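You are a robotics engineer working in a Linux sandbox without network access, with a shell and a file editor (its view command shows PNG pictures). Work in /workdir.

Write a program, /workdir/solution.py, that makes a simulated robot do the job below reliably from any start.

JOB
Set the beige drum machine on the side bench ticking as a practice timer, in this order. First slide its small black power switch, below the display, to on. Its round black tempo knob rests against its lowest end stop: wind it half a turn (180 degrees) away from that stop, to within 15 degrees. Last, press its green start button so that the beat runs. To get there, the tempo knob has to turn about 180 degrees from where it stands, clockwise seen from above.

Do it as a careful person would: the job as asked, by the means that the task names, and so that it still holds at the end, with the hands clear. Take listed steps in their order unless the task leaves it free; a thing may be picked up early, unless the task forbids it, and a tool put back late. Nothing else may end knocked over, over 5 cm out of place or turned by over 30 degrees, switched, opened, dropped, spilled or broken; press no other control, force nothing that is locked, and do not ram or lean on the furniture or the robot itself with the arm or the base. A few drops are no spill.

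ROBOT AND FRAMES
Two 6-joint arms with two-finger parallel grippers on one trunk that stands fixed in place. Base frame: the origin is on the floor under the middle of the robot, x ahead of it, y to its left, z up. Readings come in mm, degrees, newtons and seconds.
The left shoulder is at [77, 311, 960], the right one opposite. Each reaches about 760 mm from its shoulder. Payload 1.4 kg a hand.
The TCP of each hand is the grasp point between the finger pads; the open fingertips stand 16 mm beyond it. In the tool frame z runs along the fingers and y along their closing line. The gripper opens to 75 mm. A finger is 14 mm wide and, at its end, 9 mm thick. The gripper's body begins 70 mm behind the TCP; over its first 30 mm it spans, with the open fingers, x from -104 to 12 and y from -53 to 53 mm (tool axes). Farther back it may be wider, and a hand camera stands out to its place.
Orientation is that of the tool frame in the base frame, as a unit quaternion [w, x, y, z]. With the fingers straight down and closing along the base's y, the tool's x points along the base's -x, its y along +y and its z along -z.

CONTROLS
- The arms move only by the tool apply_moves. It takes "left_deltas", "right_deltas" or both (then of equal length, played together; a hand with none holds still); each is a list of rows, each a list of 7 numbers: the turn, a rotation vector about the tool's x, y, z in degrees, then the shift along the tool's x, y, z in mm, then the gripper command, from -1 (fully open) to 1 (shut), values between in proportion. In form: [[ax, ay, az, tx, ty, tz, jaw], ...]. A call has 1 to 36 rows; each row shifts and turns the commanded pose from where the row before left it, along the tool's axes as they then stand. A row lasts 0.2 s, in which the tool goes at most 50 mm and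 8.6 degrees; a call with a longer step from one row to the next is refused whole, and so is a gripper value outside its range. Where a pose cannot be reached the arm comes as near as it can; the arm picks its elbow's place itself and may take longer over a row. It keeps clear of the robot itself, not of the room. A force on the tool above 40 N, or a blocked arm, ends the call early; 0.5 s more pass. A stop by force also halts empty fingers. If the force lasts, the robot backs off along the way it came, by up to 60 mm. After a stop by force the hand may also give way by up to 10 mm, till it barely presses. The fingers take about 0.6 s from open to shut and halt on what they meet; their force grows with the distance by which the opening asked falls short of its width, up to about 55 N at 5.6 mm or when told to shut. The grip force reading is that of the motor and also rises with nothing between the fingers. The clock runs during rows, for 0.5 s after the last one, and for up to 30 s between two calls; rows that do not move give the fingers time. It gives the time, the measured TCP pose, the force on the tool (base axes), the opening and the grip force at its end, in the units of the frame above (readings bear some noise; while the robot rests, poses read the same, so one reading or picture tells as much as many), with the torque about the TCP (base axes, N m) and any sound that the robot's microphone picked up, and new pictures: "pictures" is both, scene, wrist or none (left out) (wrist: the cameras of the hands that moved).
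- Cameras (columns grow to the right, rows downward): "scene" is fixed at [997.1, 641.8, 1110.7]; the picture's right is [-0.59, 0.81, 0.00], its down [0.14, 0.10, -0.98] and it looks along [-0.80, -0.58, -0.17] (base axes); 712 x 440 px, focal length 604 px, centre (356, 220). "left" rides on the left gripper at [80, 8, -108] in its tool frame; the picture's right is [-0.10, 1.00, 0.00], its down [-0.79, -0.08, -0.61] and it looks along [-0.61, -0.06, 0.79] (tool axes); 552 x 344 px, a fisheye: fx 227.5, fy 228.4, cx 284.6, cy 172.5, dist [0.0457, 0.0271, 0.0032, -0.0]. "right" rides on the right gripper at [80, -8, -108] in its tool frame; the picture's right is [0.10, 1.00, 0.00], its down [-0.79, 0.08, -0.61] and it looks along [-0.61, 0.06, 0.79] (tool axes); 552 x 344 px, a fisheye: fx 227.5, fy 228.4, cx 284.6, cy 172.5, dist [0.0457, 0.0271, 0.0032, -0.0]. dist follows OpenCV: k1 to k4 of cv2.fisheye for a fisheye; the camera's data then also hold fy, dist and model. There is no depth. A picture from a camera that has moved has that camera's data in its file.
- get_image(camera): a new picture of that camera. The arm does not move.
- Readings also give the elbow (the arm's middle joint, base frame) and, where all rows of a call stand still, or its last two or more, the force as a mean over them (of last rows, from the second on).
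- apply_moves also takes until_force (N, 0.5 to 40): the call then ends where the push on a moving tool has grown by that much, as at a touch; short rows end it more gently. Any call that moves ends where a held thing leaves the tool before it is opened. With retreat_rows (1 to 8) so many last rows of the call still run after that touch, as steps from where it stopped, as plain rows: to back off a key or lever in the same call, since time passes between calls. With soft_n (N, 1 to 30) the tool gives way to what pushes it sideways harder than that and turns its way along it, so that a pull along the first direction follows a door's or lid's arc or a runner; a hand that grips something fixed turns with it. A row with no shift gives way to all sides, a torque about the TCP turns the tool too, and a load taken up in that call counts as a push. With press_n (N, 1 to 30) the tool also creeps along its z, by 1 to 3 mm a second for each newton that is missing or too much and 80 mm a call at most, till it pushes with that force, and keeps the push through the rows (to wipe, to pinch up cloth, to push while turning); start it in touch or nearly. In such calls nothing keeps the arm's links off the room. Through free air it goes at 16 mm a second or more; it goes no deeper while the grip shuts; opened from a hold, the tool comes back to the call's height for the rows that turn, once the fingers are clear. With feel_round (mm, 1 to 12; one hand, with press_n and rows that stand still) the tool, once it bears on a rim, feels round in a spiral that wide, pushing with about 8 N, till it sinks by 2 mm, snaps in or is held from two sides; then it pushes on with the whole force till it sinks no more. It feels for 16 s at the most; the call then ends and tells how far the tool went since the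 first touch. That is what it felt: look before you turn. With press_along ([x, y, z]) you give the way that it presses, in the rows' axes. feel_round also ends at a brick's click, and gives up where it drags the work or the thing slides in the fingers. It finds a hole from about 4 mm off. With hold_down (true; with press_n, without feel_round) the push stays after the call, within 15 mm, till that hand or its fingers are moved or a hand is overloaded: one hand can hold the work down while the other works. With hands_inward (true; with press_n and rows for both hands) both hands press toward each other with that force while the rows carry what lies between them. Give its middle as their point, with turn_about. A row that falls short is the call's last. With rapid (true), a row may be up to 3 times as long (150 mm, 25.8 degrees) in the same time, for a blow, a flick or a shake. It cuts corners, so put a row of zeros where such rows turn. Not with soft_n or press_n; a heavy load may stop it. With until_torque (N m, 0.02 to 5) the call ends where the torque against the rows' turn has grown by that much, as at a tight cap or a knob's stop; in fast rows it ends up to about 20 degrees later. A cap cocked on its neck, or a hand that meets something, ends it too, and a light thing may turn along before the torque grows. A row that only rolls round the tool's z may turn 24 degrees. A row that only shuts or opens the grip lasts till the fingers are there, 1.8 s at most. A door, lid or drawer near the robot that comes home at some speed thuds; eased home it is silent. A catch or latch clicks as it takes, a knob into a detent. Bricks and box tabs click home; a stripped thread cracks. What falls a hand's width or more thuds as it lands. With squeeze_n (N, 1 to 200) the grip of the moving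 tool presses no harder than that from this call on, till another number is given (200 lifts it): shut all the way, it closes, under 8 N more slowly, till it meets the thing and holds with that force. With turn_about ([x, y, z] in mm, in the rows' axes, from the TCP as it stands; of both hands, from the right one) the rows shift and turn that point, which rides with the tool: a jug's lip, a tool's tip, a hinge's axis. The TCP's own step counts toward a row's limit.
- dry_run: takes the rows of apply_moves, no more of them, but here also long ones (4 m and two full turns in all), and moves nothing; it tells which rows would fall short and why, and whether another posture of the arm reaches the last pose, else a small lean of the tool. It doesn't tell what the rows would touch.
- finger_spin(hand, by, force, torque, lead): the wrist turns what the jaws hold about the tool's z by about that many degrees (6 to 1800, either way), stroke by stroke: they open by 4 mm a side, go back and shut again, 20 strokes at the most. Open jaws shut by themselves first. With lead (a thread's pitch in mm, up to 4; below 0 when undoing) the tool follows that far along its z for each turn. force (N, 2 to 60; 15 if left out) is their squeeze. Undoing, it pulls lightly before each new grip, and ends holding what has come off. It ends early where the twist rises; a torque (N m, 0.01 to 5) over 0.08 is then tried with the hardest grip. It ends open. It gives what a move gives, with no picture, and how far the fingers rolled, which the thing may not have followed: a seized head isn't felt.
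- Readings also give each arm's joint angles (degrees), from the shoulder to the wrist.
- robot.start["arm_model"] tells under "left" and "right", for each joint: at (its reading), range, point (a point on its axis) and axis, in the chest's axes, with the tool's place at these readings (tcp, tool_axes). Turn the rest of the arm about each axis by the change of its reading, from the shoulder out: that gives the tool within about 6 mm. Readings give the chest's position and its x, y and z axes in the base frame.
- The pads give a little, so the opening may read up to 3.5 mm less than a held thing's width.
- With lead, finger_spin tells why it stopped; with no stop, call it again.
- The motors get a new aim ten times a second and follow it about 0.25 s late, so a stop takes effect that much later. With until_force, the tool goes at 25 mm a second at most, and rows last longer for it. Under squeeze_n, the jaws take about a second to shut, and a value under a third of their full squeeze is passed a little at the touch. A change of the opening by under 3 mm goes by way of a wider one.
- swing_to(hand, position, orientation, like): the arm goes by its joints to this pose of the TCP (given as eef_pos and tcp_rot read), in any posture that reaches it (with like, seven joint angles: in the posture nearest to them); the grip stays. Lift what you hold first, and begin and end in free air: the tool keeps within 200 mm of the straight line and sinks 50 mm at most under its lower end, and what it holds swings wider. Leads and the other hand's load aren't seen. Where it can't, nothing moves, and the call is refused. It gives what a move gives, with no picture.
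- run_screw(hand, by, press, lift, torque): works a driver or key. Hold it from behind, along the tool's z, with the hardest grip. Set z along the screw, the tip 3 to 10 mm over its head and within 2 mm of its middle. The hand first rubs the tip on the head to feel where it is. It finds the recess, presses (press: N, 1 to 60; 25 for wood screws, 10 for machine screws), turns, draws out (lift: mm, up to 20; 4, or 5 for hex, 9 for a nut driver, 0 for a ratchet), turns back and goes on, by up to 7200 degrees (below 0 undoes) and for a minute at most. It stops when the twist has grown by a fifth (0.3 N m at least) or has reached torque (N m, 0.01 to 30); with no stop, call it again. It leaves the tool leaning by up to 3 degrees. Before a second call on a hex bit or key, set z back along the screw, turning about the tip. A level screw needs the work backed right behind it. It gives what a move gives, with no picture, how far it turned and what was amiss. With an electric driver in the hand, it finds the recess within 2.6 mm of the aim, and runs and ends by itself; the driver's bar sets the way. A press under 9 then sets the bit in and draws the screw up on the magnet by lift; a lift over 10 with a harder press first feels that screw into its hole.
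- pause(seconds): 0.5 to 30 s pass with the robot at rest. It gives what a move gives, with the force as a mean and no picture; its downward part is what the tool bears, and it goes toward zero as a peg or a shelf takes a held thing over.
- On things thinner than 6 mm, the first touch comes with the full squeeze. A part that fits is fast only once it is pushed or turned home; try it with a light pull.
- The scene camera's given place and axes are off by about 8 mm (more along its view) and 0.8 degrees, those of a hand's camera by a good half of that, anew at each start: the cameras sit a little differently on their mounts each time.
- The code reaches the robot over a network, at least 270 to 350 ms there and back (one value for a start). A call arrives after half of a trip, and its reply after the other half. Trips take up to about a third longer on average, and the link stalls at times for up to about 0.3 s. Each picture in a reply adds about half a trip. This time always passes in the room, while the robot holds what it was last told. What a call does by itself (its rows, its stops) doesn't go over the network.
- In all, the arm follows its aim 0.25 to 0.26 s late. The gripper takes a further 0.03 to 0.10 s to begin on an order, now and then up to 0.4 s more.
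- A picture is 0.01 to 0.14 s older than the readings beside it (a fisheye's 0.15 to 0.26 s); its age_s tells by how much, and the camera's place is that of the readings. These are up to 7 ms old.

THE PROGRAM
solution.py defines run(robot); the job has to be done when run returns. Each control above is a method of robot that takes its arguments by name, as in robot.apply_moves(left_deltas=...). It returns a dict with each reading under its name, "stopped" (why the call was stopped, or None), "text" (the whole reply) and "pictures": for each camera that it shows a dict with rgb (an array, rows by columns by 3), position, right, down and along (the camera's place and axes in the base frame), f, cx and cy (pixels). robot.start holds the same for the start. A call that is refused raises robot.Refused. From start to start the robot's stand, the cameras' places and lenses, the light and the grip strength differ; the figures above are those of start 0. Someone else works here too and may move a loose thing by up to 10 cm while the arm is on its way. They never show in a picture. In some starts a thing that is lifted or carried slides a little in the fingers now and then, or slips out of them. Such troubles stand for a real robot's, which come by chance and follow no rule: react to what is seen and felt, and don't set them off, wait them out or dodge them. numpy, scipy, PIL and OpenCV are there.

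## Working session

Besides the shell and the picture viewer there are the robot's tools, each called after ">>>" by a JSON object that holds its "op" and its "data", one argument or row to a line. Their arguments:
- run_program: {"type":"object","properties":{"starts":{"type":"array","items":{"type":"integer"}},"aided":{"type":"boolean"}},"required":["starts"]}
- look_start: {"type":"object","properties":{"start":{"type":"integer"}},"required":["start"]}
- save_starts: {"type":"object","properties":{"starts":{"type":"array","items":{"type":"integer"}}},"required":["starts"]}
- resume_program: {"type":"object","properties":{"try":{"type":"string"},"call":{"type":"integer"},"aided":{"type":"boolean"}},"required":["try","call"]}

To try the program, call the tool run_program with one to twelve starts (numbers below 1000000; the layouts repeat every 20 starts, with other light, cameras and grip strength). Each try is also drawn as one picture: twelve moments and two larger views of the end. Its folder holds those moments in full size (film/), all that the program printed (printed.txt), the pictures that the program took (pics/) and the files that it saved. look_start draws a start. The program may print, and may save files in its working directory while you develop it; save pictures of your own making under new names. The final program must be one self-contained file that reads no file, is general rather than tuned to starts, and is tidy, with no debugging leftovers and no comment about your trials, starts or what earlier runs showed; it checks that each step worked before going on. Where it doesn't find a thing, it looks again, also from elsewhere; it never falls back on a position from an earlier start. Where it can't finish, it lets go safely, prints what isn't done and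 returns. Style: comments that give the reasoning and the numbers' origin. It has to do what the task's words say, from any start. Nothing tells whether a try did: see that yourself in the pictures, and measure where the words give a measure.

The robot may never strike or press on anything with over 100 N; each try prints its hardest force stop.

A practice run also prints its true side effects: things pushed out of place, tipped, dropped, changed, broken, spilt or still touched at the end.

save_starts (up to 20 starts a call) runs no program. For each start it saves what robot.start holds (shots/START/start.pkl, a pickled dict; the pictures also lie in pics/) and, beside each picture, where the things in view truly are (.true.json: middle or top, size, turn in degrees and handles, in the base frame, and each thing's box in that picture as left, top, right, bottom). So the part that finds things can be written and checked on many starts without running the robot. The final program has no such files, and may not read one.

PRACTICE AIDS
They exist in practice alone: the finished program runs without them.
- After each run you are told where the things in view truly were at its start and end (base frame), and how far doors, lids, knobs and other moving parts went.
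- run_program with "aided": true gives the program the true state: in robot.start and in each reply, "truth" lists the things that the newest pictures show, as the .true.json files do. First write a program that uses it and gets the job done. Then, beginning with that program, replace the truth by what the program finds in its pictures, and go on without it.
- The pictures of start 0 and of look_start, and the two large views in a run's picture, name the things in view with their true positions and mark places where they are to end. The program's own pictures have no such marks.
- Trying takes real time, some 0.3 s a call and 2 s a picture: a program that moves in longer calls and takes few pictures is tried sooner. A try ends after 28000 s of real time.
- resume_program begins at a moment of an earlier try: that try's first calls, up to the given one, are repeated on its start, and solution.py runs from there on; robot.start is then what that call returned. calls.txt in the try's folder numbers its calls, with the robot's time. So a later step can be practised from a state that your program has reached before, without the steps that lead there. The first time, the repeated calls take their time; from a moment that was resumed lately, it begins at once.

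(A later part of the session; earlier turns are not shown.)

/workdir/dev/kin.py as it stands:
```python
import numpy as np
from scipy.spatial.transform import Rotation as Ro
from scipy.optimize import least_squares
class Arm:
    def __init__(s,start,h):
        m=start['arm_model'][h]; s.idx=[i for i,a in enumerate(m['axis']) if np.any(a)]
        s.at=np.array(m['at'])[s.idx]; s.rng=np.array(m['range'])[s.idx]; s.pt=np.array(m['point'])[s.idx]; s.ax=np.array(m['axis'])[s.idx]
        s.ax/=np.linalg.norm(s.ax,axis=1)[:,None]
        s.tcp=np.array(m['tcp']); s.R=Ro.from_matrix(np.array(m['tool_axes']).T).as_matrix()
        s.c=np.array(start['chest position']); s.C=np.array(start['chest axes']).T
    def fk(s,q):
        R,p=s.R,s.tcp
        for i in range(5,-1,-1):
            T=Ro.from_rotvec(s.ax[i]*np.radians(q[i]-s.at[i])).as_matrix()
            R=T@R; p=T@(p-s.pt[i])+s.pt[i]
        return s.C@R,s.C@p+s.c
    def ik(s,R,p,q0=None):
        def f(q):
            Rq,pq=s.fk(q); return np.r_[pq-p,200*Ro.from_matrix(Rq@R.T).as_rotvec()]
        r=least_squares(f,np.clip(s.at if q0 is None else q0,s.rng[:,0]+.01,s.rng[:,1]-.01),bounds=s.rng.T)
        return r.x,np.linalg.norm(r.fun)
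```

View /workdir/pics/m1.png

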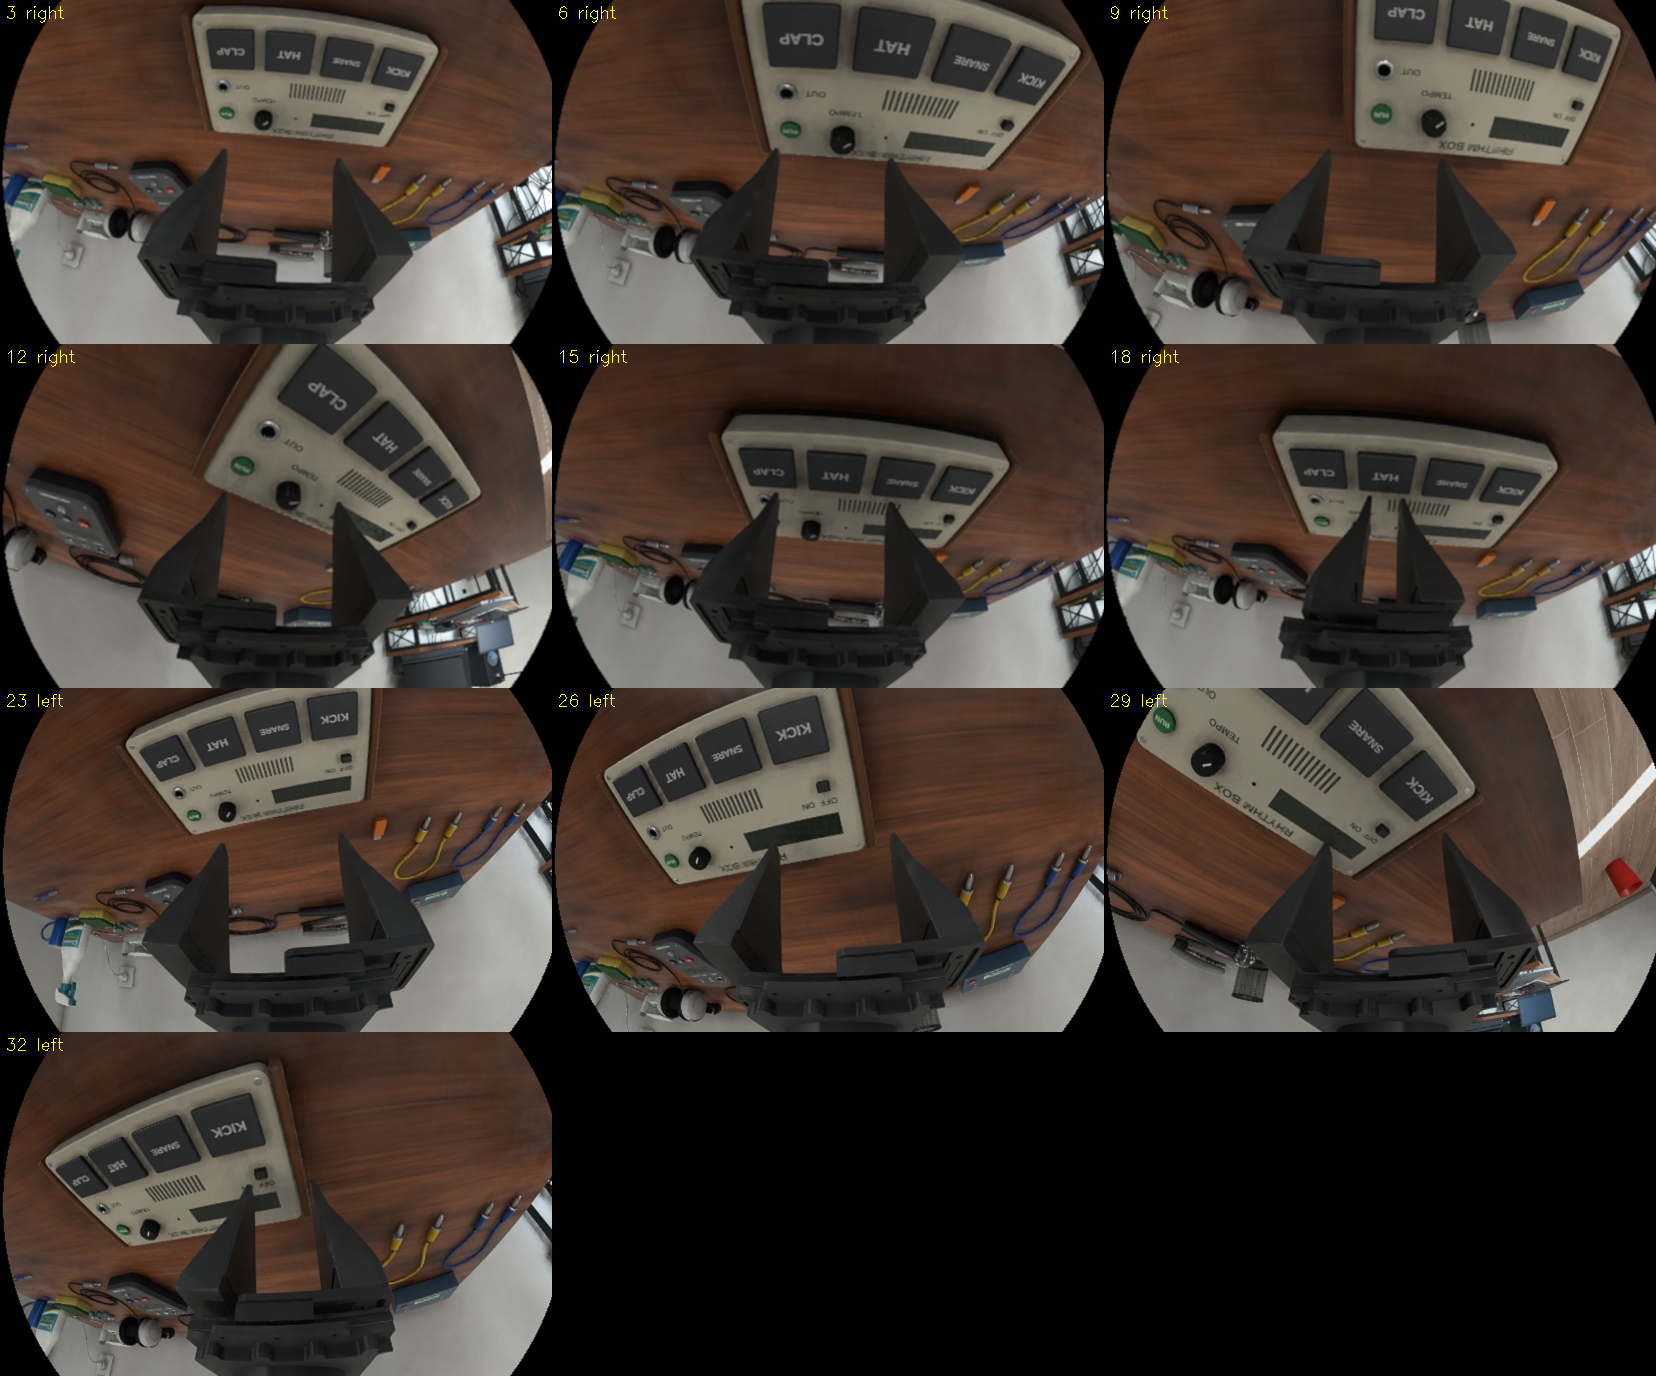

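```bash
cd /workdir; cat > dev/b3.py <<'E'
import pickle,sys
sys.path.insert(0,'dev')
from kin import *
np.set_printoptions(precision=2,suppress=True,linewidth=200,sign=' ')
for run in ['003_start1','004_start6','004_start7']:
    L=pickle.load(open(f'runs/{run}/log.pkl','rb'))
    A={h:Arm(L[0],h) for h in('left','right')}
    prev={h:A[h].at for h in A}
    print(run)
    for i,r in enumerate(L[1:],1):
        h,R,p,j=r['cmd']; q=np.array(r[h+'_joint angles'])[A[h].idx]
        qc,e=A[h].ik(R,p,q)
        print(i,h[0],'q',q,'moved',q-prev[h],'lag',qc-q,'%.1f'%e); prev[h]=q
E
python dev/b3.py
```

```text
003_start1
1 l q [-33.2   4.7  90.2  85.3  90.5 -32.9] moved [-60.78  -5.49   7.08  -1.13   0.85 -60.22] lag [ 0.13  0.61 -0.73 -0.08 -0.5  -0.16] 0.0
2 r q [ 31.8  19.4  91.3  56.   97.6  31. ] moved [  3.8    8.46   9.04 -30.52   7.37   3.18] lag [ 0.25  0.7   0.05 -0.25  0.29  0.16] 0.0
3 r q [  40.8   35.1   80.4   49.   102.6   38.8] moved [  9.   15.7 -10.9  -7.    5.    7.8] lag [ 0.13  1.14 -1.38  0.37  0.34  0.37] 0.0
4 r q [  41.    38.7   85.4   39.7  102.6   38.9] moved [ 0.2  3.6  5.  -9.3  0.   0.1] lag [-0.07  0.82 -0.02  0.02  0.34  0.27] 0.0
5 r q [ 40.9  41.5  82.2  48.3  96.6  40.3] moved [-0.1  2.8 -3.2  8.6 -6.   1.4] lag [ 0.03  0.39 -0.2   0.22 -0.07  0.19] 0.0
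6 r q [  35.    41.4   83.3   38.8  100.9   33.6] moved [-5.9 -0.1  1.1 -9.5  4.3 -6.7] lag [-0.14  0.13 -0.05 -0.2   0.37 -0.4 ] 0.0
7 r q [ 31.9  53.4  60.7  60.9  92.8  31.8] moved [ -3.1  12.  -22.6  22.1  -8.1  -1.8] lag [-0.05  1.26 -1.46  0.95 -0.17 -0.05] 0.0
8 r q [ 30.8  59.3  49.7  65.8  92.8  30.9] moved [ -1.1   5.9 -11.    4.9   0.   -0.9] lag [-0.14  1.05 -1.22  1.06 -0.26 -0.34] 0.0
9 r q [ 27.2  61.5  46.2  71.8  90.4  27.3] moved [-3.6  2.2 -3.5  6.  -2.4 -3.6] lag [-0.12  0.87 -0.92  0.55 -0.4  -0.22] 0.0
10 r q [ 32.7  41.7  84.2  36.8  81.5 -25.3] moved [  5.5 -19.8  38.  -35.   -8.9 -52.6] lag [ 0.19 -0.71  0.09 -0.04 -0.47 -0.39] 0.0
11 r q [ 34.9  48.5  69.4  55.8  81.4 -54.2] moved [  2.2   6.8 -14.8  19.   -0.1 -28.9] lag [ 0.32  0.95 -0.95  0.5   0.44 -0.16] 0.0
12 r q [ 33.9  40.9  85.9  33.9  90.9   3.4] moved [ -1.   -7.6  16.5 -21.9   9.5  57.6] lag [-0.01 -0.7  -0.02  0.06  0.42  0.26] 0.0
13 r q [  35.2   44.3   77.1   49.5  107.8   63.4] moved [ 1.3  3.4 -8.8 15.6 16.9 60. ] lag [ 0.3   0.69 -0.5   0.33  0.33  0.73] 0.0
14 r q [  32.1   48.4   69.3   63.8  100.2  101.8] moved [-3.1  4.1 -7.8 14.3 -7.6 38.4] lag [-0.08  0.7  -0.3   0.2  -0.42  0.4 ] 0.0
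15 r q [  43.3   36.3   92.8   37.   103.8   42.5] moved [ 11.2 -12.1  23.5 -26.8   3.6 -59.3] lag [ 0.3  -0.77  0.54 -0.63 -0.16 -0.67] 0.0
16 r q [  43.5   36.3   92.8   37.   103.8   42.1] moved [ 0.2  0.   0.   0.   0.  -0.4] lag [ 0.1  -0.77  0.54 -0.63 -0.16 -0.27] 0.0
17 r q [  43.6   36.    93.2   36.5  103.7   42.1] moved [ 0.1 -0.3  0.4 -0.5 -0.1  0. ] lag [ 0.   -0.47  0.14 -0.13 -0.06 -0.27] 0.0
18 r q [  43.6   36.    93.2   36.5  103.7   42.1] moved [ 0.  0.  0.  0.  0.  0.] lag [ 0.   -0.47  0.14 -0.13 -0.06 -0.27] 0.0
19 r q [  43.6   36.    93.2   36.5  103.7   41.9] moved [ 0.   0.   0.   0.   0.  -0.2] lag [ 0.   -0.47  0.14 -0.13 -0.06 -0.07] 0.0
20 r q [ 21.6  -1.5 112.2  60.1  94.   21.4] moved [-22.  -37.5  19.   23.6  -9.7 -20.5] lag [-0.14 -0.44  0.2   0.11 -0.36 -0.24] 0.0
21 r q [-36.4  -3.3 102.8  72.3  84.6 -35.9] moved [-58.   -1.8  -9.4  12.2  -9.4 -57.3] lag [-0.03  0.58 -1.08  0.63 -0.53 -0.11] 0.0
22 l q [  18.7    3.8  111.2   51.    94.4   18. ] moved [ 51.9  -0.9  21.  -34.3   3.9  50.9] lag [ 0.33  0.71 -0.64 -0.28  0.44  0.43] 0.0
23 l q [  40.9   35.5   79.6   49.2  102.7   39.2] moved [ 22.2  31.7 -31.6  -1.8   8.3  21.2] lag [ 0.    0.7  -0.5   0.13  0.24 -0.04] 0.0
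24 l q [  33.3   32.8   99.    32.1  101.1   32.1] moved [ -7.6  -2.7  19.4 -17.1  -1.6  -7.1] lag [-0.06 -0.84  0.42 -0.4  -0.3  -0.47] 0.0
25 l q [ 30.3  42.5  80.5  52.3  92.8  30.5] moved [ -3.    9.7 -18.5  20.2  -8.3  -1.6] lag [-0.25  0.46 -0.01 -0.08 -0.3  -0.53] 0.0
26 l q [ 27.7  53.9  60.5  65.   90.4  27.8] moved [ -2.6  11.4 -20.   12.7  -2.4  -2.7] lag [-0.31  0.49 -0.04  0.16 -0.4  -0.4 ] 0.0
27 l q [ 32.8  40.1  86.3  45.6  85.9 -26.1] moved [  5.1 -13.8  25.8 -19.4  -4.5 -53.9] lag [ 0.17 -1.17  0.87 -0.63 -0.43 -0.57] 0.0
28 l q [ 33.5  39.4  87.3  48.   82.1 -55.5] moved [  0.7  -0.7   1.    2.4  -3.8 -29.4] lag [ 0.21 -0.66  0.06  0.31 -0.41 -0.37] 0.0
29 l q [ 30.1  39.2  87.6  53.2  99.6  89.7] moved [ -3.4  -0.2   0.3   5.2  17.5 145.2] lag [-0.01 -0.67  0.05  0.64  0.4   0.4 ] 0.0
30 l q [ 29.9  38.5  88.9  44.6  95.2  29.7] moved [ -0.2  -0.7   1.3  -8.6  -4.4 -60. ] lag [-0.01 -0.67  0.14 -0.16 -0.24 -0.18] 0.0
31 l q [ 29.9  38.5  89.   44.2  95.   29.7] moved [ 0.   0.   0.1 -0.4 -0.2  0. ] lag [-0.01 -0.67  0.04  0.24 -0.04 -0.18] 0.0
32 l q [ 29.9  38.5  89.   44.3  95.1  29.5] moved [ 0.   0.   0.   0.1  0.1 -0.2] lag [-0.01 -0.67  0.04  0.14 -0.14  0.02] 0.0
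33 l q [ 29.9  38.5  89.   44.3  95.1  29.5] moved [ 0.  0.  0.  0.  0.  0.] lag [-0.01 -0.67  0.04  0.14 -0.14  0.02] 0.0
34 l q [ 29.9  38.5  89.   44.3  95.1  29.5] moved [ 0.  0.  0.  0.  0.  0.] lag [-0.01 -0.67  0.04  0.14 -0.14  0.02] 0.0
004_start6
1 l q [-32.8   4.5  90.3  85.   90.4 -33. ] moved [-72.42  -3.69   4.77  -0.85   0.16 -72.49] lag [-0.22  0.82 -0.85  0.24 -0.4  -0.01] 0.0
2 r q [  26.7    7.9  106.6   46.    95.5   15.8] moved [-12.23   1.28  19.24 -39.73   5.89 -22.93] lag [-0.17  0.34  0.37 -0.45  0.08 -0.22] 0.0
3 r q [  17.    13.   112.4   34.6   92.7    6.8] moved [ -9.7   5.1   5.8 -11.4  -2.8  -9. ] lag [-0.34  0.26  0.48 -0.62 -0.43 -0.54] 0.0
4 r q [  16.9   13.   112.8   34.    92.4    6.6] moved [-0.1  0.   0.4 -0.6 -0.3 -0.2] lag [-0.24  0.26  0.08 -0.02 -0.13 -0.34] 0.0
5 r q [  16.9   13.   112.8   34.    92.4    6.6] moved [ 0.  0.  0.  0.  0.  0.] lag [-0.24  0.26  0.08 -0.02 -0.13 -0.34] 0.0
6 r q [  16.9   13.   112.8   34.    92.4    6.6] moved [ 0.  0.  0.  0.  0.  0.] lag [-0.24  0.26  0.08 -0.02 -0.13 -0.34] 0.0
7 r q [  16.9   13.   112.8   34.1   92.4    6.6] moved [ 0.   0.   0.   0.1  0.   0. ] lag [-0.24  0.26  0.08 -0.12 -0.13 -0.34] 0.0
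8 r q [ 27.8  65.7  27.3  66.5  90.3   0.4] moved [ 10.9  52.7 -85.5  32.4  -2.1  -6.2] lag [ 0.14  0.11  0.92 -0.53 -0.32 -0.45] 0.0
9 r q [ 27.8  65.   38.   58.1  90.3   0.4] moved [ 0.  -0.7 10.7 -8.4  0.   0. ] lag [ 0.14 -1.03  0.65 -0.73 -0.32 -0.45] 0.0
10 r q [ 27.8  65.   38.   58.1  90.3   0.4] moved [ 0.  0.  0.  0.  0.  0.] lag [ 0.14 -1.03  0.65 -0.73 -0.32 -0.45] 0.0
11 r q [ 27.8  65.   38.   58.1  90.3   0.4] moved [ 0.  0.  0.  0.  0.  0.] lag [ 0.14 -1.03  0.65 -0.73 -0.32 -0.45] 0.0
12 r q [ 27.8  65.   38.   58.1  90.3   0.4] moved [ 0.  0.  0.  0.  0.  0.] lag [ 0.14 -1.03  0.65 -0.73 -0.32 -0.45] 0.0
13 r q [ 27.8  65.   38.   58.   90.3   0.4] moved [ 0.   0.   0.  -0.1  0.   0. ] lag [ 0.14 -1.04  0.9  -0.86 -0.32 -0.45] 0.0
14 r q [ 27.8  64.9  38.1  57.9  90.3   0.4] moved [ 0.  -0.1  0.1 -0.1  0.   0. ] lag [ 0.14 -0.94  1.04 -1.   -0.32 -0.45] 0.0
15 r q [ 27.8  65.   38.1  57.9  90.3   0.4] moved [ 0.   0.1  0.   0.   0.   0. ] lag [ 0.14 -1.05  1.28 -1.23 -0.32 -0.45] 0.0
16 r q [ 27.8  64.9  38.1  57.7  90.3   0.4] moved [ 0.  -0.1  0.  -0.2  0.   0. ] lag [ 0.14 -0.95  1.51 -1.26 -0.32 -0.45] 0.0
17 r q [ 27.9  64.9  38.1  57.7  90.3   0.4] moved [ 0.1  0.   0.   0.   0.   0. ] lag [ 0.04 -0.94  1.04 -0.8  -0.32 -0.45] 0.0
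18 r q [ 27.9  64.9  38.   57.7  90.3   0.4] moved [ 0.   0.  -0.1  0.   0.   0. ] lag [ 0.04 -0.93  0.65 -0.33 -0.32 -0.45] 0.0
19 r q [ 27.9  64.9  37.9  58.   90.3   0.4] moved [ 0.   0.  -0.1  0.3  0.   0. ] lag [ 0.04 -0.9   0.25 -0.15 -0.32 -0.45] 0.0
20 r q [ 27.9  64.9  37.5  58.3  90.3   0.4] moved [ 0.   0.  -0.4  0.3  0.   0. ] lag [ 0.04 -0.87  0.13  0.04 -0.32 -0.45] 0.0
21 r q [ 27.9  64.9  36.5  59.2  90.3   0.4] moved [ 0.   0.  -1.   0.9  0.   0. ] lag [ 0.04 -0.82  0.59 -0.37 -0.32 -0.45] 0.0
22 r q [ 27.8  64.9  36.1  59.6  90.3   0.3] moved [-0.1  0.  -0.4  0.4  0.  -0.1] lag [ 0.14 -0.77  0.42 -0.26 -0.32 -0.35] 0.0
23 r q [ 27.9  64.9  35.5  60.1  90.3   0.3] moved [ 0.1  0.  -0.6  0.5  0.   0. ] lag [ 0.04 -0.7   0.44 -0.24 -0.32 -0.35] 0.0
24 r q [ 27.9  64.9  35.6  60.   90.3   0.3] moved [ 0.   0.   0.1 -0.1  0.   0. ] lag [ 0.04 -0.77  0.92 -0.66 -0.32 -0.35] 0.0
25 r q [ 27.9  64.9  36.4  59.6  90.3   0.4] moved [ 0.   0.   0.8 -0.4  0.   0.1] lag [ 0.04 -0.82  0.69 -0.77 -0.32 -0.45] 0.0
26 r q [ 27.9  64.9  36.4  59.4  90.3   0.4] moved [ 0.   0.   0.  -0.2  0.   0. ] lag [ 0.04 -0.87  1.23 -1.06 -0.32 -0.45] 0.0
27 r q [ 27.9  64.9  36.9  58.9  90.3   0.3] moved [ 0.   0.   0.5 -0.5  0.  -0.1] lag [ 0.04 -0.9   1.25 -1.05 -0.32 -0.35] 0.0
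28 r q [ 27.9  64.8  37.5  58.4  90.3   0.3] moved [ 0.  -0.1  0.6 -0.5  0.   0. ] lag [ 0.04 -0.83  1.15 -1.03 -0.32 -0.35] 0.0
29 r q [ 27.9  64.8  38.3  57.8  90.3   0.3] moved [ 0.   0.   0.8 -0.6  0.   0. ] lag [ 0.04 -0.84  0.84 -0.9  -0.32 -0.35] 0.0
30 r q [ 27.9  64.8  38.4  57.4  90.3   0.4] moved [ 0.   0.   0.1 -0.4  0.   0.1] lag [ 0.04 -0.85  1.21 -0.96 -0.32 -0.45] 0.0
31 r q [ 27.9  64.8  38.4  57.4  90.3   0.4] moved [ 0.  0.  0.  0.  0.  0.] lag [ 0.15 -0.85  1.21 -0.96 -0.29 -0.35] 0.0
32 r q [ 28.   64.8  38.4  57.4  90.3   0.4] moved [ 0.1  0.   0.   0.   0.   0. ] lag [ 0.16 -0.85  1.21 -0.96 -0.25 -0.25] 0.0
33 r q [ 28.   64.8  39.1  57.1  90.3   0.4] moved [ 0.   0.   0.7 -0.3  0.   0. ] lag [ 0.27 -0.85  0.51 -0.66 -0.21 -0.15] 0.0
34 r q [ 28.1  64.7  39.1  57.   90.3   0.4] moved [ 0.1 -0.1  0.  -0.1  0.   0. ] lag [ 0.27 -0.75  0.5  -0.56 -0.18 -0.05] 0.0
35 r q [ 28.3  64.7  39.1  57.   90.3   0.4] moved [ 0.2  0.   0.   0.   0.   0. ] lag [ 0.18 -0.75  0.5  -0.55 -0.14  0.05] 0.0
36 r q [ 28.4  64.7  39.1  57.   90.3   0.4] moved [ 0.1  0.   0.   0.   0.   0. ] lag [ 0.19 -0.74  0.49 -0.55 -0.11  0.15] 0.0
37 r q [ 28.4  64.7  39.1  57.   90.3   0.4] moved [ 0.  0.  0.  0.  0.  0.] lag [ 0.08 -0.75  0.5  -0.55 -0.14  0.05] 0.0
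38 r q [ 28.3  64.7  39.1  57.   90.3   0.4] moved [-0.1  0.   0.   0.   0.   0. ] lag [ 0.07 -0.75  0.5  -0.56 -0.18 -0.05] 0.0
39 r q [ 28.2  64.7  39.1  57.   90.3   0.4] moved [-0.1  0.   0.   0.   0.   0. ] lag [ 0.07 -0.75  0.51 -0.56 -0.21 -0.15] 0.0
40 r q [ 28.2  64.7  39.1  57.   90.3   0.4] moved [ 0.  0.  0.  0.  0.  0.] lag [-0.04 -0.75  0.51 -0.56 -0.25 -0.25] 0.0
41 r q [ 28.1  64.7  39.1  57.   90.3   0.4] moved [-0.1  0.   0.   0.   0.   0. ] lag [-0.05 -0.75  0.51 -0.56 -0.29 -0.35] 0.0
42 r q [ 28.1  64.7  39.1  57.   90.3   0.4] moved [ 0.  0.  0.  0.  0.  0.] lag [-0.16 -0.75  0.51 -0.56 -0.32 -0.45] 0.0
43 r q [ 28.   64.7  39.1  57.   90.2   0.3] moved [-0.1  0.   0.   0.  -0.1 -0.1] lag [-0.16 -0.75  0.5  -0.56 -0.26 -0.45] 0.0
44 r q [ 27.9  64.7  38.9  57.1  90.2   0.2] moved [-0.1  0.  -0.2  0.1  0.  -0.1] lag [-0.17 -0.75  0.7  -0.65 -0.3  -0.45] 0.0
45 r q [ 28.   64.7  38.7  57.1  90.2   0.2] moved [ 0.1  0.  -0.2  0.   0.   0. ] lag [-0.05 -0.25 -0.07 -0.18 -0.22 -0.25] 0.0
46 r q [ 28.   64.7  38.4  57.2  90.2   0.3] moved [ 0.   0.  -0.3  0.1  0.   0.1] lag [-0.05  0.28 -0.8   0.22 -0.22 -0.35] 0.0
47 r q [ 28.   65.2  36.2  58.2  90.2   0.3] moved [ 0.   0.5 -2.2  1.   0.   0. ] lag [-0.05  0.33  0.34 -0.26 -0.22 -0.35] 0.0
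48 r q [ 28.   65.2  36.2  58.2  90.2   0.3] moved [ 0.  0.  0.  0.  0.  0.] lag [-0.05  0.9  -0.78  0.28 -0.22 -0.35] 0.0
49 r q [ 28.   66.2  34.1  59.2  90.2   0.2] moved [ 0.   1.  -2.1  1.   0.  -0.1] lag [-0.05  0.5   0.14 -0.14 -0.22 -0.25] 0.0
50 r q [ 28.   66.6  33.3  59.6  90.2   0.2] moved [ 0.   0.4 -0.8  0.4  0.   0. ] lag [-0.05  0.74 -0.32  0.08 -0.22 -0.25] 0.0
51 r q [ 28.   66.6  33.3  59.6  90.2   0.2] moved [ 0.  0.  0.  0.  0.  0.] lag [-0.05  0.1   0.94 -0.54 -0.22 -0.25] 0.0
52 r q [ 28.   66.5  34.4  59.2  90.2   0.2] moved [ 0.  -0.1  1.1 -0.4  0.   0. ] lag [-0.05 -0.4   1.02 -0.72 -0.22 -0.25] 0.0
53 r q [ 28.   66.5  35.1  59.   90.2   0.2] moved [ 0.   0.   0.7 -0.2  0.   0. ] lag [-0.05 -0.97  1.44 -1.06 -0.22 -0.25] 0.0
54 r q [ 28.   66.2  36.7  58.3  90.2   0.2] moved [ 0.  -0.3  1.6 -0.7  0.   0. ] lag [-0.05 -1.22  0.9  -0.88 -0.22 -0.25] 0.0
55 r q [ 28.   66.   37.3  57.9  90.2   0.2] moved [ 0.  -0.2  0.6 -0.4  0.   0. ] lag [-0.05 -1.55  1.33 -0.98 -0.22 -0.25] 0.0
56 r q [ 28.   65.4  38.4  57.5  90.2   0.2] moved [ 0.  -0.6  1.1 -0.4  0.   0. ] lag [-0.06 -1.45  1.21 -1.06 -0.22 -0.25] 0.0
57 r q [ 27.9  64.9  39.6  56.8  90.2   0.2] moved [-0.1 -0.5  1.2 -0.7  0.   0. ] lag [ 0.04 -1.44  0.96 -0.82 -0.22 -0.25] 0.0
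58 r q [ 28.   64.5  40.2  56.7  90.2   0.2] moved [ 0.1 -0.4  0.6 -0.1  0.   0. ] lag [-0.06 -1.51  1.27 -1.16 -0.22 -0.25] 0.0
59 r q [ 28.   65.5  26.6  66.4  90.2   0.2] moved [  0.    1.  -13.6   9.7   0.    0. ] lag [-0.06  0.31  1.62 -0.43 -0.22 -0.25] 0.0
60 l q [ -6.5  -3.2 119.2  44.2  87.5  -6. ] moved [ 26.3  -7.7  28.9 -40.8  -2.9  27. ] lag [ 0.27 -0.19 -0.    0.11  0.38  0.15] 0.0
61 l q [  6.9  21.2 104.5  34.5  88.9  -2.8] moved [ 13.4  24.4 -14.7  -9.7   1.4   3.2] lag [ 0.3   0.71 -0.75 -0.13  0.15  0.18] 0.0
62 l q [  7.   21.3 104.3  34.5  88.9  -2.8] moved [ 0.1  0.1 -0.2  0.   0.   0. ] lag [ 0.2   0.61 -0.55 -0.13  0.15  0.18] 0.0
63 l q [  6.9  21.3 104.3  34.4  88.9  -2.8] moved [-0.1  0.   0.  -0.1  0.   0. ] lag [ 0.3   0.61 -0.55 -0.03  0.15  0.18] 0.0
64 l q [  6.9  21.3 104.3  34.3  88.9  -2.8] moved [ 0.   0.   0.  -0.1  0.   0. ] lag [ 0.3   0.61 -0.55  0.07  0.15  0.18] 0.0
65 l q [  7.   21.3 104.3  34.3  88.9  -2.8] moved [ 0.1  0.   0.   0.   0.   0. ] lag [ 0.2   0.61 -0.55  0.07  0.15  0.18] 0.0
004_start7
1 l q [-32.9   5.2  89.2  85.3  90.2 -32.6] moved [-0.06 -0.01  0.09  0.01 -0.03  0.02] lag [-0.16  0.1   0.28 -0.08 -0.2  -0.45] 0.0
2 r q [  26.9    7.8  106.6   46.1   95.4   16. ] moved [-11.59   2.18  17.95 -39.98   4.97 -22.23] lag [-0.32  0.49  0.33 -0.55  0.19 -0.38] 0.0
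3 r q [  16.9   12.9  112.4   34.6   92.9    6.7] moved [-10.    5.1   5.8 -11.5  -2.5  -9.3] lag [-0.19  0.41  0.44 -0.61 -0.62 -0.4 ] 0.0
4 r q [  16.9   12.9  112.6   34.3   92.6    6.5] moved [ 0.   0.   0.2 -0.3 -0.3 -0.2] lag [-0.19  0.41  0.24 -0.31 -0.32 -0.2 ] 0.0
5 r q [  16.8   12.9  112.6   34.3   92.4    6.6] moved [-0.1  0.   0.   0.  -0.2  0.1] lag [-0.09  0.41  0.24 -0.31 -0.12 -0.3 ] 0.0
6 r q [  16.8   12.9  112.9   34.    92.4    6.3] moved [ 0.   0.   0.3 -0.3  0.  -0.3] lag [-0.09  0.41 -0.06 -0.01 -0.12 -0.  ] 0.0
7 r q [  16.9   12.9  112.9   34.    92.5    6.3] moved [ 0.1  0.   0.   0.   0.1  0. ] lag [-0.19  0.41 -0.06 -0.01 -0.22 -0.  ] 0.0
8 r q [ 33.9  36.1  81.4  42.1  92.1   6. ] moved [ 17.   23.2 -31.5   8.1  -0.4  -0.3] lag [ 0.07  0.9  -0.87  0.48 -0.07 -0.39] 0.0
9 r q [ 33.9  38.3  83.7  37.5  92.1   5.9] moved [ 0.   2.2  2.3 -4.6  0.  -0.1] lag [ 0.07  0.7   0.6  -0.69 -0.07 -0.29] 0.0
10 r q [ 33.9  38.3  83.8  37.5  92.1   5.9] moved [ 0.   0.   0.1  0.   0.   0. ] lag [ 0.07  0.7   0.5  -0.69 -0.07 -0.29] 0.0
11 r q [ 33.9  38.3  83.8  37.5  92.1   5.9] moved [ 0.  0.  0.  0.  0.  0.] lag [ 0.07  0.7   0.5  -0.69 -0.07 -0.29] 0.0
12 r q [ 33.9  38.3  83.8  37.5  92.1   5.9] moved [ 0.  0.  0.  0.  0.  0.] lag [ 0.07  0.7   0.5  -0.69 -0.07 -0.29] 0.0
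13 r q [ 33.9  38.5  83.9  37.3  92.1   5.9] moved [ 0.   0.2  0.1 -0.2  0.   0. ] lag [ 0.07  0.58  0.51 -0.68 -0.07 -0.29] 0.0
14 r q [ 33.9  38.6  83.9  37.3  92.1   5.9] moved [ 0.   0.1  0.   0.   0.   0. ] lag [ 0.07  0.55  0.61 -0.86 -0.07 -0.29] 0.0
15 r q [ 33.9  38.6  84.   37.   92.1   5.9] moved [ 0.   0.   0.1 -0.3  0.   0. ] lag [ 0.07  0.63  0.62 -0.75 -0.07 -0.29] 0.0
16 r q [ 33.9  38.6  84.2  36.7  92.1   5.9] moved [ 0.   0.   0.2 -0.3  0.   0. ] lag [ 0.07  0.71  0.53 -0.63 -0.07 -0.29] 0.0
17 r q [ 33.8  38.6  84.2  36.7  92.1   5.9] moved [-0.1  0.   0.   0.   0.   0. ] lag [ 0.17  0.55  0.31 -0.26 -0.07 -0.29] 0.0
18 r q [ 33.8  38.7  84.2  36.9  92.1   5.9] moved [ 0.   0.1  0.   0.2  0.   0. ] lag [ 0.17  0.3   0.1  -0.09 -0.07 -0.29] 0.0
19 r q [ 33.9  38.6  84.2  37.   92.1   5.9] moved [ 0.1 -0.1  0.   0.1  0.   0. ] lag [ 0.07  0.25 -0.13  0.19 -0.07 -0.29] 0.0
20 r q [ 33.9  38.6  84.   37.4  92.1   5.9] moved [ 0.   0.  -0.2  0.4  0.   0. ] lag [ 0.07  0.1  -0.15  0.16 -0.07 -0.29] 0.0
21 r q [ 33.9  38.6  83.9  37.8  92.1   5.9] moved [ 0.   0.  -0.1  0.4  0.   0. ] lag [ 0.07 -0.05 -0.28  0.14 -0.07 -0.29] 0.0
22 r q [ 33.9  38.6  83.9  38.1  92.1   5.9] moved [ 0.   0.   0.   0.3  0.   0. ] lag [ 0.07 -0.2  -0.52  0.22 -0.07 -0.29] 0.0
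23 r q [ 33.9  38.6  83.6  38.5  92.1   5.8] moved [ 0.   0.  -0.3  0.4  0.  -0.1] lag [ 0.07 -0.34 -0.46  0.2  -0.07 -0.19] 0.0
24 r q [ 33.9  38.6  83.6  38.5  92.1   5.9] moved [ 0.   0.   0.   0.   0.   0.1] lag [ 0.07 -0.2  -0.22 -0.18 -0.07 -0.29] 0.0
25 r q [ 33.9  38.6  83.6  38.5  92.1   5.8] moved [ 0.   0.   0.   0.   0.  -0.1] lag [ 0.07 -0.05  0.02 -0.56 -0.07 -0.19] 0.0
26 r q [ 33.9  38.6  83.6  38.3  92.1   5.8] moved [ 0.   0.   0.  -0.2  0.   0. ] lag [ 0.07  0.1   0.25 -0.74 -0.07 -0.19] 0.0
27 r q [ 33.9  38.6  83.6  37.9  92.1   5.8] moved [ 0.   0.   0.  -0.4  0.   0. ] lag [ 0.07  0.25  0.47 -0.71 -0.07 -0.19] 0.0
28 r q [ 33.9  38.6  83.6  37.7  92.1   5.8] moved [ 0.   0.   0.  -0.2  0.   0. ] lag [ 0.07  0.4   0.7  -0.89 -0.07 -0.19] 0.0
29 r q [ 33.9  38.6  84.   37.2  92.1   5.8] moved [ 0.   0.   0.4 -0.5  0.   0. ] lag [ 0.07  0.55  0.51 -0.76 -0.07 -0.19] 0.0
30 r q [ 33.9  38.7  84.2  36.7  92.1   5.8] moved [ 0.   0.1  0.2 -0.5  0.   0. ] lag [ 0.07  0.61  0.53 -0.63 -0.07 -0.19] 0.0
31 r q [ 33.9  38.7  84.3  36.6  92.1   5.8] moved [ 0.   0.   0.1 -0.1  0.   0. ] lag [ 0.2   0.63  0.39 -0.51 -0.02 -0.08] 0.0
32 r q [ 34.   38.7  84.3  36.6  92.1   5.8] moved [ 0.1  0.   0.   0.   0.   0. ] lag [ 0.22  0.66  0.35 -0.49  0.02  0.04] 0.0
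33 r q [ 34.1  38.7  84.4  36.6  92.1   5.9] moved [ 0.1  0.   0.1  0.   0.   0.1] lag [ 0.25  0.68  0.21 -0.47  0.06  0.06] 0.0
34 r q [ 34.2  38.8  84.3  36.6  92.1   5.9] moved [ 0.1  0.1 -0.1  0.   0.   0. ] lag [ 0.28  0.61  0.26 -0.45  0.11  0.18] 0.0
35 r q [ 34.3  38.8  84.4  36.6  92.1   5.9] moved [ 0.1  0.   0.1  0.   0.   0. ] lag [ 0.3   0.63  0.12 -0.42  0.15  0.3 ] 0.0
36 r q [ 34.5  38.8  84.4  36.6  92.1   5.9] moved [ 0.2  0.   0.   0.   0.   0. ] lag [ 0.23  0.66  0.08 -0.4   0.19  0.42] 0.0
37 r q [ 34.5  38.9  84.4  36.6  92.1   5.9] moved [ 0.   0.1  0.   0.   0.   0. ] lag [ 0.1   0.53  0.12 -0.42  0.15  0.3 ] 0.0
38 r q [ 34.4  38.9  84.3  36.6  92.1   5.9] moved [-0.1  0.  -0.1  0.   0.   0. ] lag [ 0.08  0.51  0.26 -0.45  0.11  0.18] 0.0
39 r q [ 34.3  38.9  84.3  36.6  92.1   5.9] moved [-0.1  0.   0.   0.   0.   0. ] lag [ 0.05  0.48  0.31 -0.47  0.06  0.06] 0.0
40 r q [ 34.2  38.9  84.3  36.6  92.1   5.9] moved [-0.1  0.   0.   0.   0.   0. ] lag [ 0.02  0.46  0.35 -0.49  0.02 -0.06] 0.0
41 r q [ 34.2  38.9  84.3  36.6  92.1   5.9] moved [ 0.  0.  0.  0.  0.  0.] lag [-0.1   0.43  0.39 -0.51 -0.02 -0.18] 0.0
42 r q [ 34.2  38.9  84.3  36.6  92.1   5.9] moved [ 0.  0.  0.  0.  0.  0.] lag [-0.23  0.41  0.43 -0.53 -0.07 -0.29] 0.0
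43 r q [ 34.1  38.9  84.3  36.6  92.1   5.8] moved [-0.1  0.   0.   0.   0.  -0.1] lag [-0.26  0.39  0.47 -0.56 -0.11 -0.31] 0.0
44 r q [ 33.9  39.   84.3  36.6  92.1   5.7] moved [-0.2  0.1  0.   0.   0.  -0.1] lag [-0.18  0.27  0.51 -0.58 -0.15 -0.33] 0.0
45 r q [ 34.   39.   84.3  36.6  92.1   5.7] moved [ 0.1  0.   0.   0.   0.   0. ] lag [-0.04  0.53  0.06 -0.38 -0.07 -0.11] 0.0
46 r q [ 34.   39.1  84.2  36.6  92.1   5.7] moved [ 0.   0.1 -0.1  0.   0.   0. ] lag [-0.05  0.64 -0.2  -0.23 -0.08 -0.12] 0.0
47 r q [ 34.   39.4  83.9  36.7  92.1   5.7] moved [ 0.   0.3 -0.3  0.1  0.   0. ] lag [-0.07  0.56 -0.27 -0.18 -0.08 -0.13] 0.0
48 r q [ 34.   39.5  83.7  36.7  92.1   5.7] moved [ 0.   0.1 -0.2  0.   0.   0. ] lag [-0.08  0.67 -0.44 -0.02 -0.08 -0.14] 0.0
49 r q [ 34.   39.6  83.4  36.7  92.1   5.7] moved [ 0.   0.1 -0.3  0.   0.   0. ] lag [-0.09  0.79 -0.52  0.13 -0.09 -0.16] 0.0
50 r q [ 34.   39.8  83.   36.8  92.1   5.7] moved [ 0.   0.2 -0.4  0.1  0.   0. ] lag [-0.11  0.81 -0.49  0.19 -0.09 -0.17] 0.0
51 r q [ 34.   39.8  83.   36.8  92.1   5.7] moved [ 0.  0.  0.  0.  0.  0.] lag [-0.09  0.59 -0.12  0.03 -0.09 -0.16] 0.0
52 r q [ 34.   39.8  83.   36.8  92.1   5.7] moved [ 0.  0.  0.  0.  0.  0.] lag [-0.08  0.37  0.26 -0.12 -0.08 -0.14] 0.0
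53 r q [ 34.   39.8  83.2  36.8  92.1   5.7] moved [ 0.   0.   0.2  0.   0.   0. ] lag [-0.07  0.16  0.43 -0.28 -0.08 -0.13] 0.0
54 r q [ 34.   39.8  83.5  36.7  92.1   5.7] moved [ 0.   0.   0.3 -0.1  0.   0. ] lag [-0.05 -0.06  0.5  -0.33 -0.08 -0.12] 0.0
55 r q [ 34.   39.7  83.9  36.7  92.1   5.7] moved [ 0.  -0.1  0.4  0.   0.   0. ] lag [-0.04 -0.17  0.46 -0.48 -0.07 -0.11] 0.0
56 r q [ 34.   39.7  84.3  36.5  92.1   5.7] moved [ 0.   0.   0.4 -0.2  0.   0. ] lag [-0.03 -0.39  0.43 -0.43 -0.07 -0.09] 0.0
57 r q [ 34.   39.7  84.3  36.5  92.1   5.7] moved [ 0.  0.  0.  0.  0.  0.] lag [-0.02 -0.6   0.79 -0.58 -0.06 -0.08] 0.0
58 r q [ 34.   39.7  85.   36.3  92.1   5.7] moved [ 0.   0.   0.7 -0.2  0.   0. ] lag [-0.   -0.81  0.45 -0.53 -0.06 -0.07] 0.0
59 r q [ 33.9  37.8  81.   42.3  92.1   5.7] moved [-0.1 -1.9 -4.   6.   0.   0. ] lag [ 0.07 -0.8  -0.47  0.28 -0.07 -0.09] 0.0
60 l q [ -6.8  -3.1 118.9  44.6  87.3  -6.3] moved [ 26.1  -8.3  29.7 -40.7  -2.9  26.3] lag [ 0.54 -0.32  0.34 -0.31  0.56  0.43] 0.0
61 l q [  9.4   1.2 128.6  29.8  89.5  -0.9] moved [ 16.2   4.3   9.7 -14.8   2.2   5.4] lag [ 0.35  0.53  0.07 -0.2   0.41  0.68] 0.0
62 l q [  9.5   1.2 128.6  29.8  89.6  -0.5] moved [ 0.1  0.   0.   0.   0.1  0.4] lag [ 0.25  0.53  0.07 -0.2   0.31  0.28] 0.0
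63 l q [  9.5   1.2 128.6  29.8  89.6  -0.5] moved [ 0.  0.  0.  0.  0.  0.] lag [ 0.25  0.53  0.07 -0.2   0.31  0.28] 0.0
64 l q [  9.4   1.3 128.6  29.8  89.6  -0.5] moved [-0.1  0.1  0.   0.   0.   0. ] lag [ 0.35  0.43  0.07 -0.2   0.31  0.28] 0.0
65 l q [  9.5   1.6 128.6  29.9  89.6  -0.5] moved [ 0.1  0.3  0.   0.1  0.   0. ] lag [ 0.25  0.13  0.07 -0.3   0.31  0.28] 0.0
```

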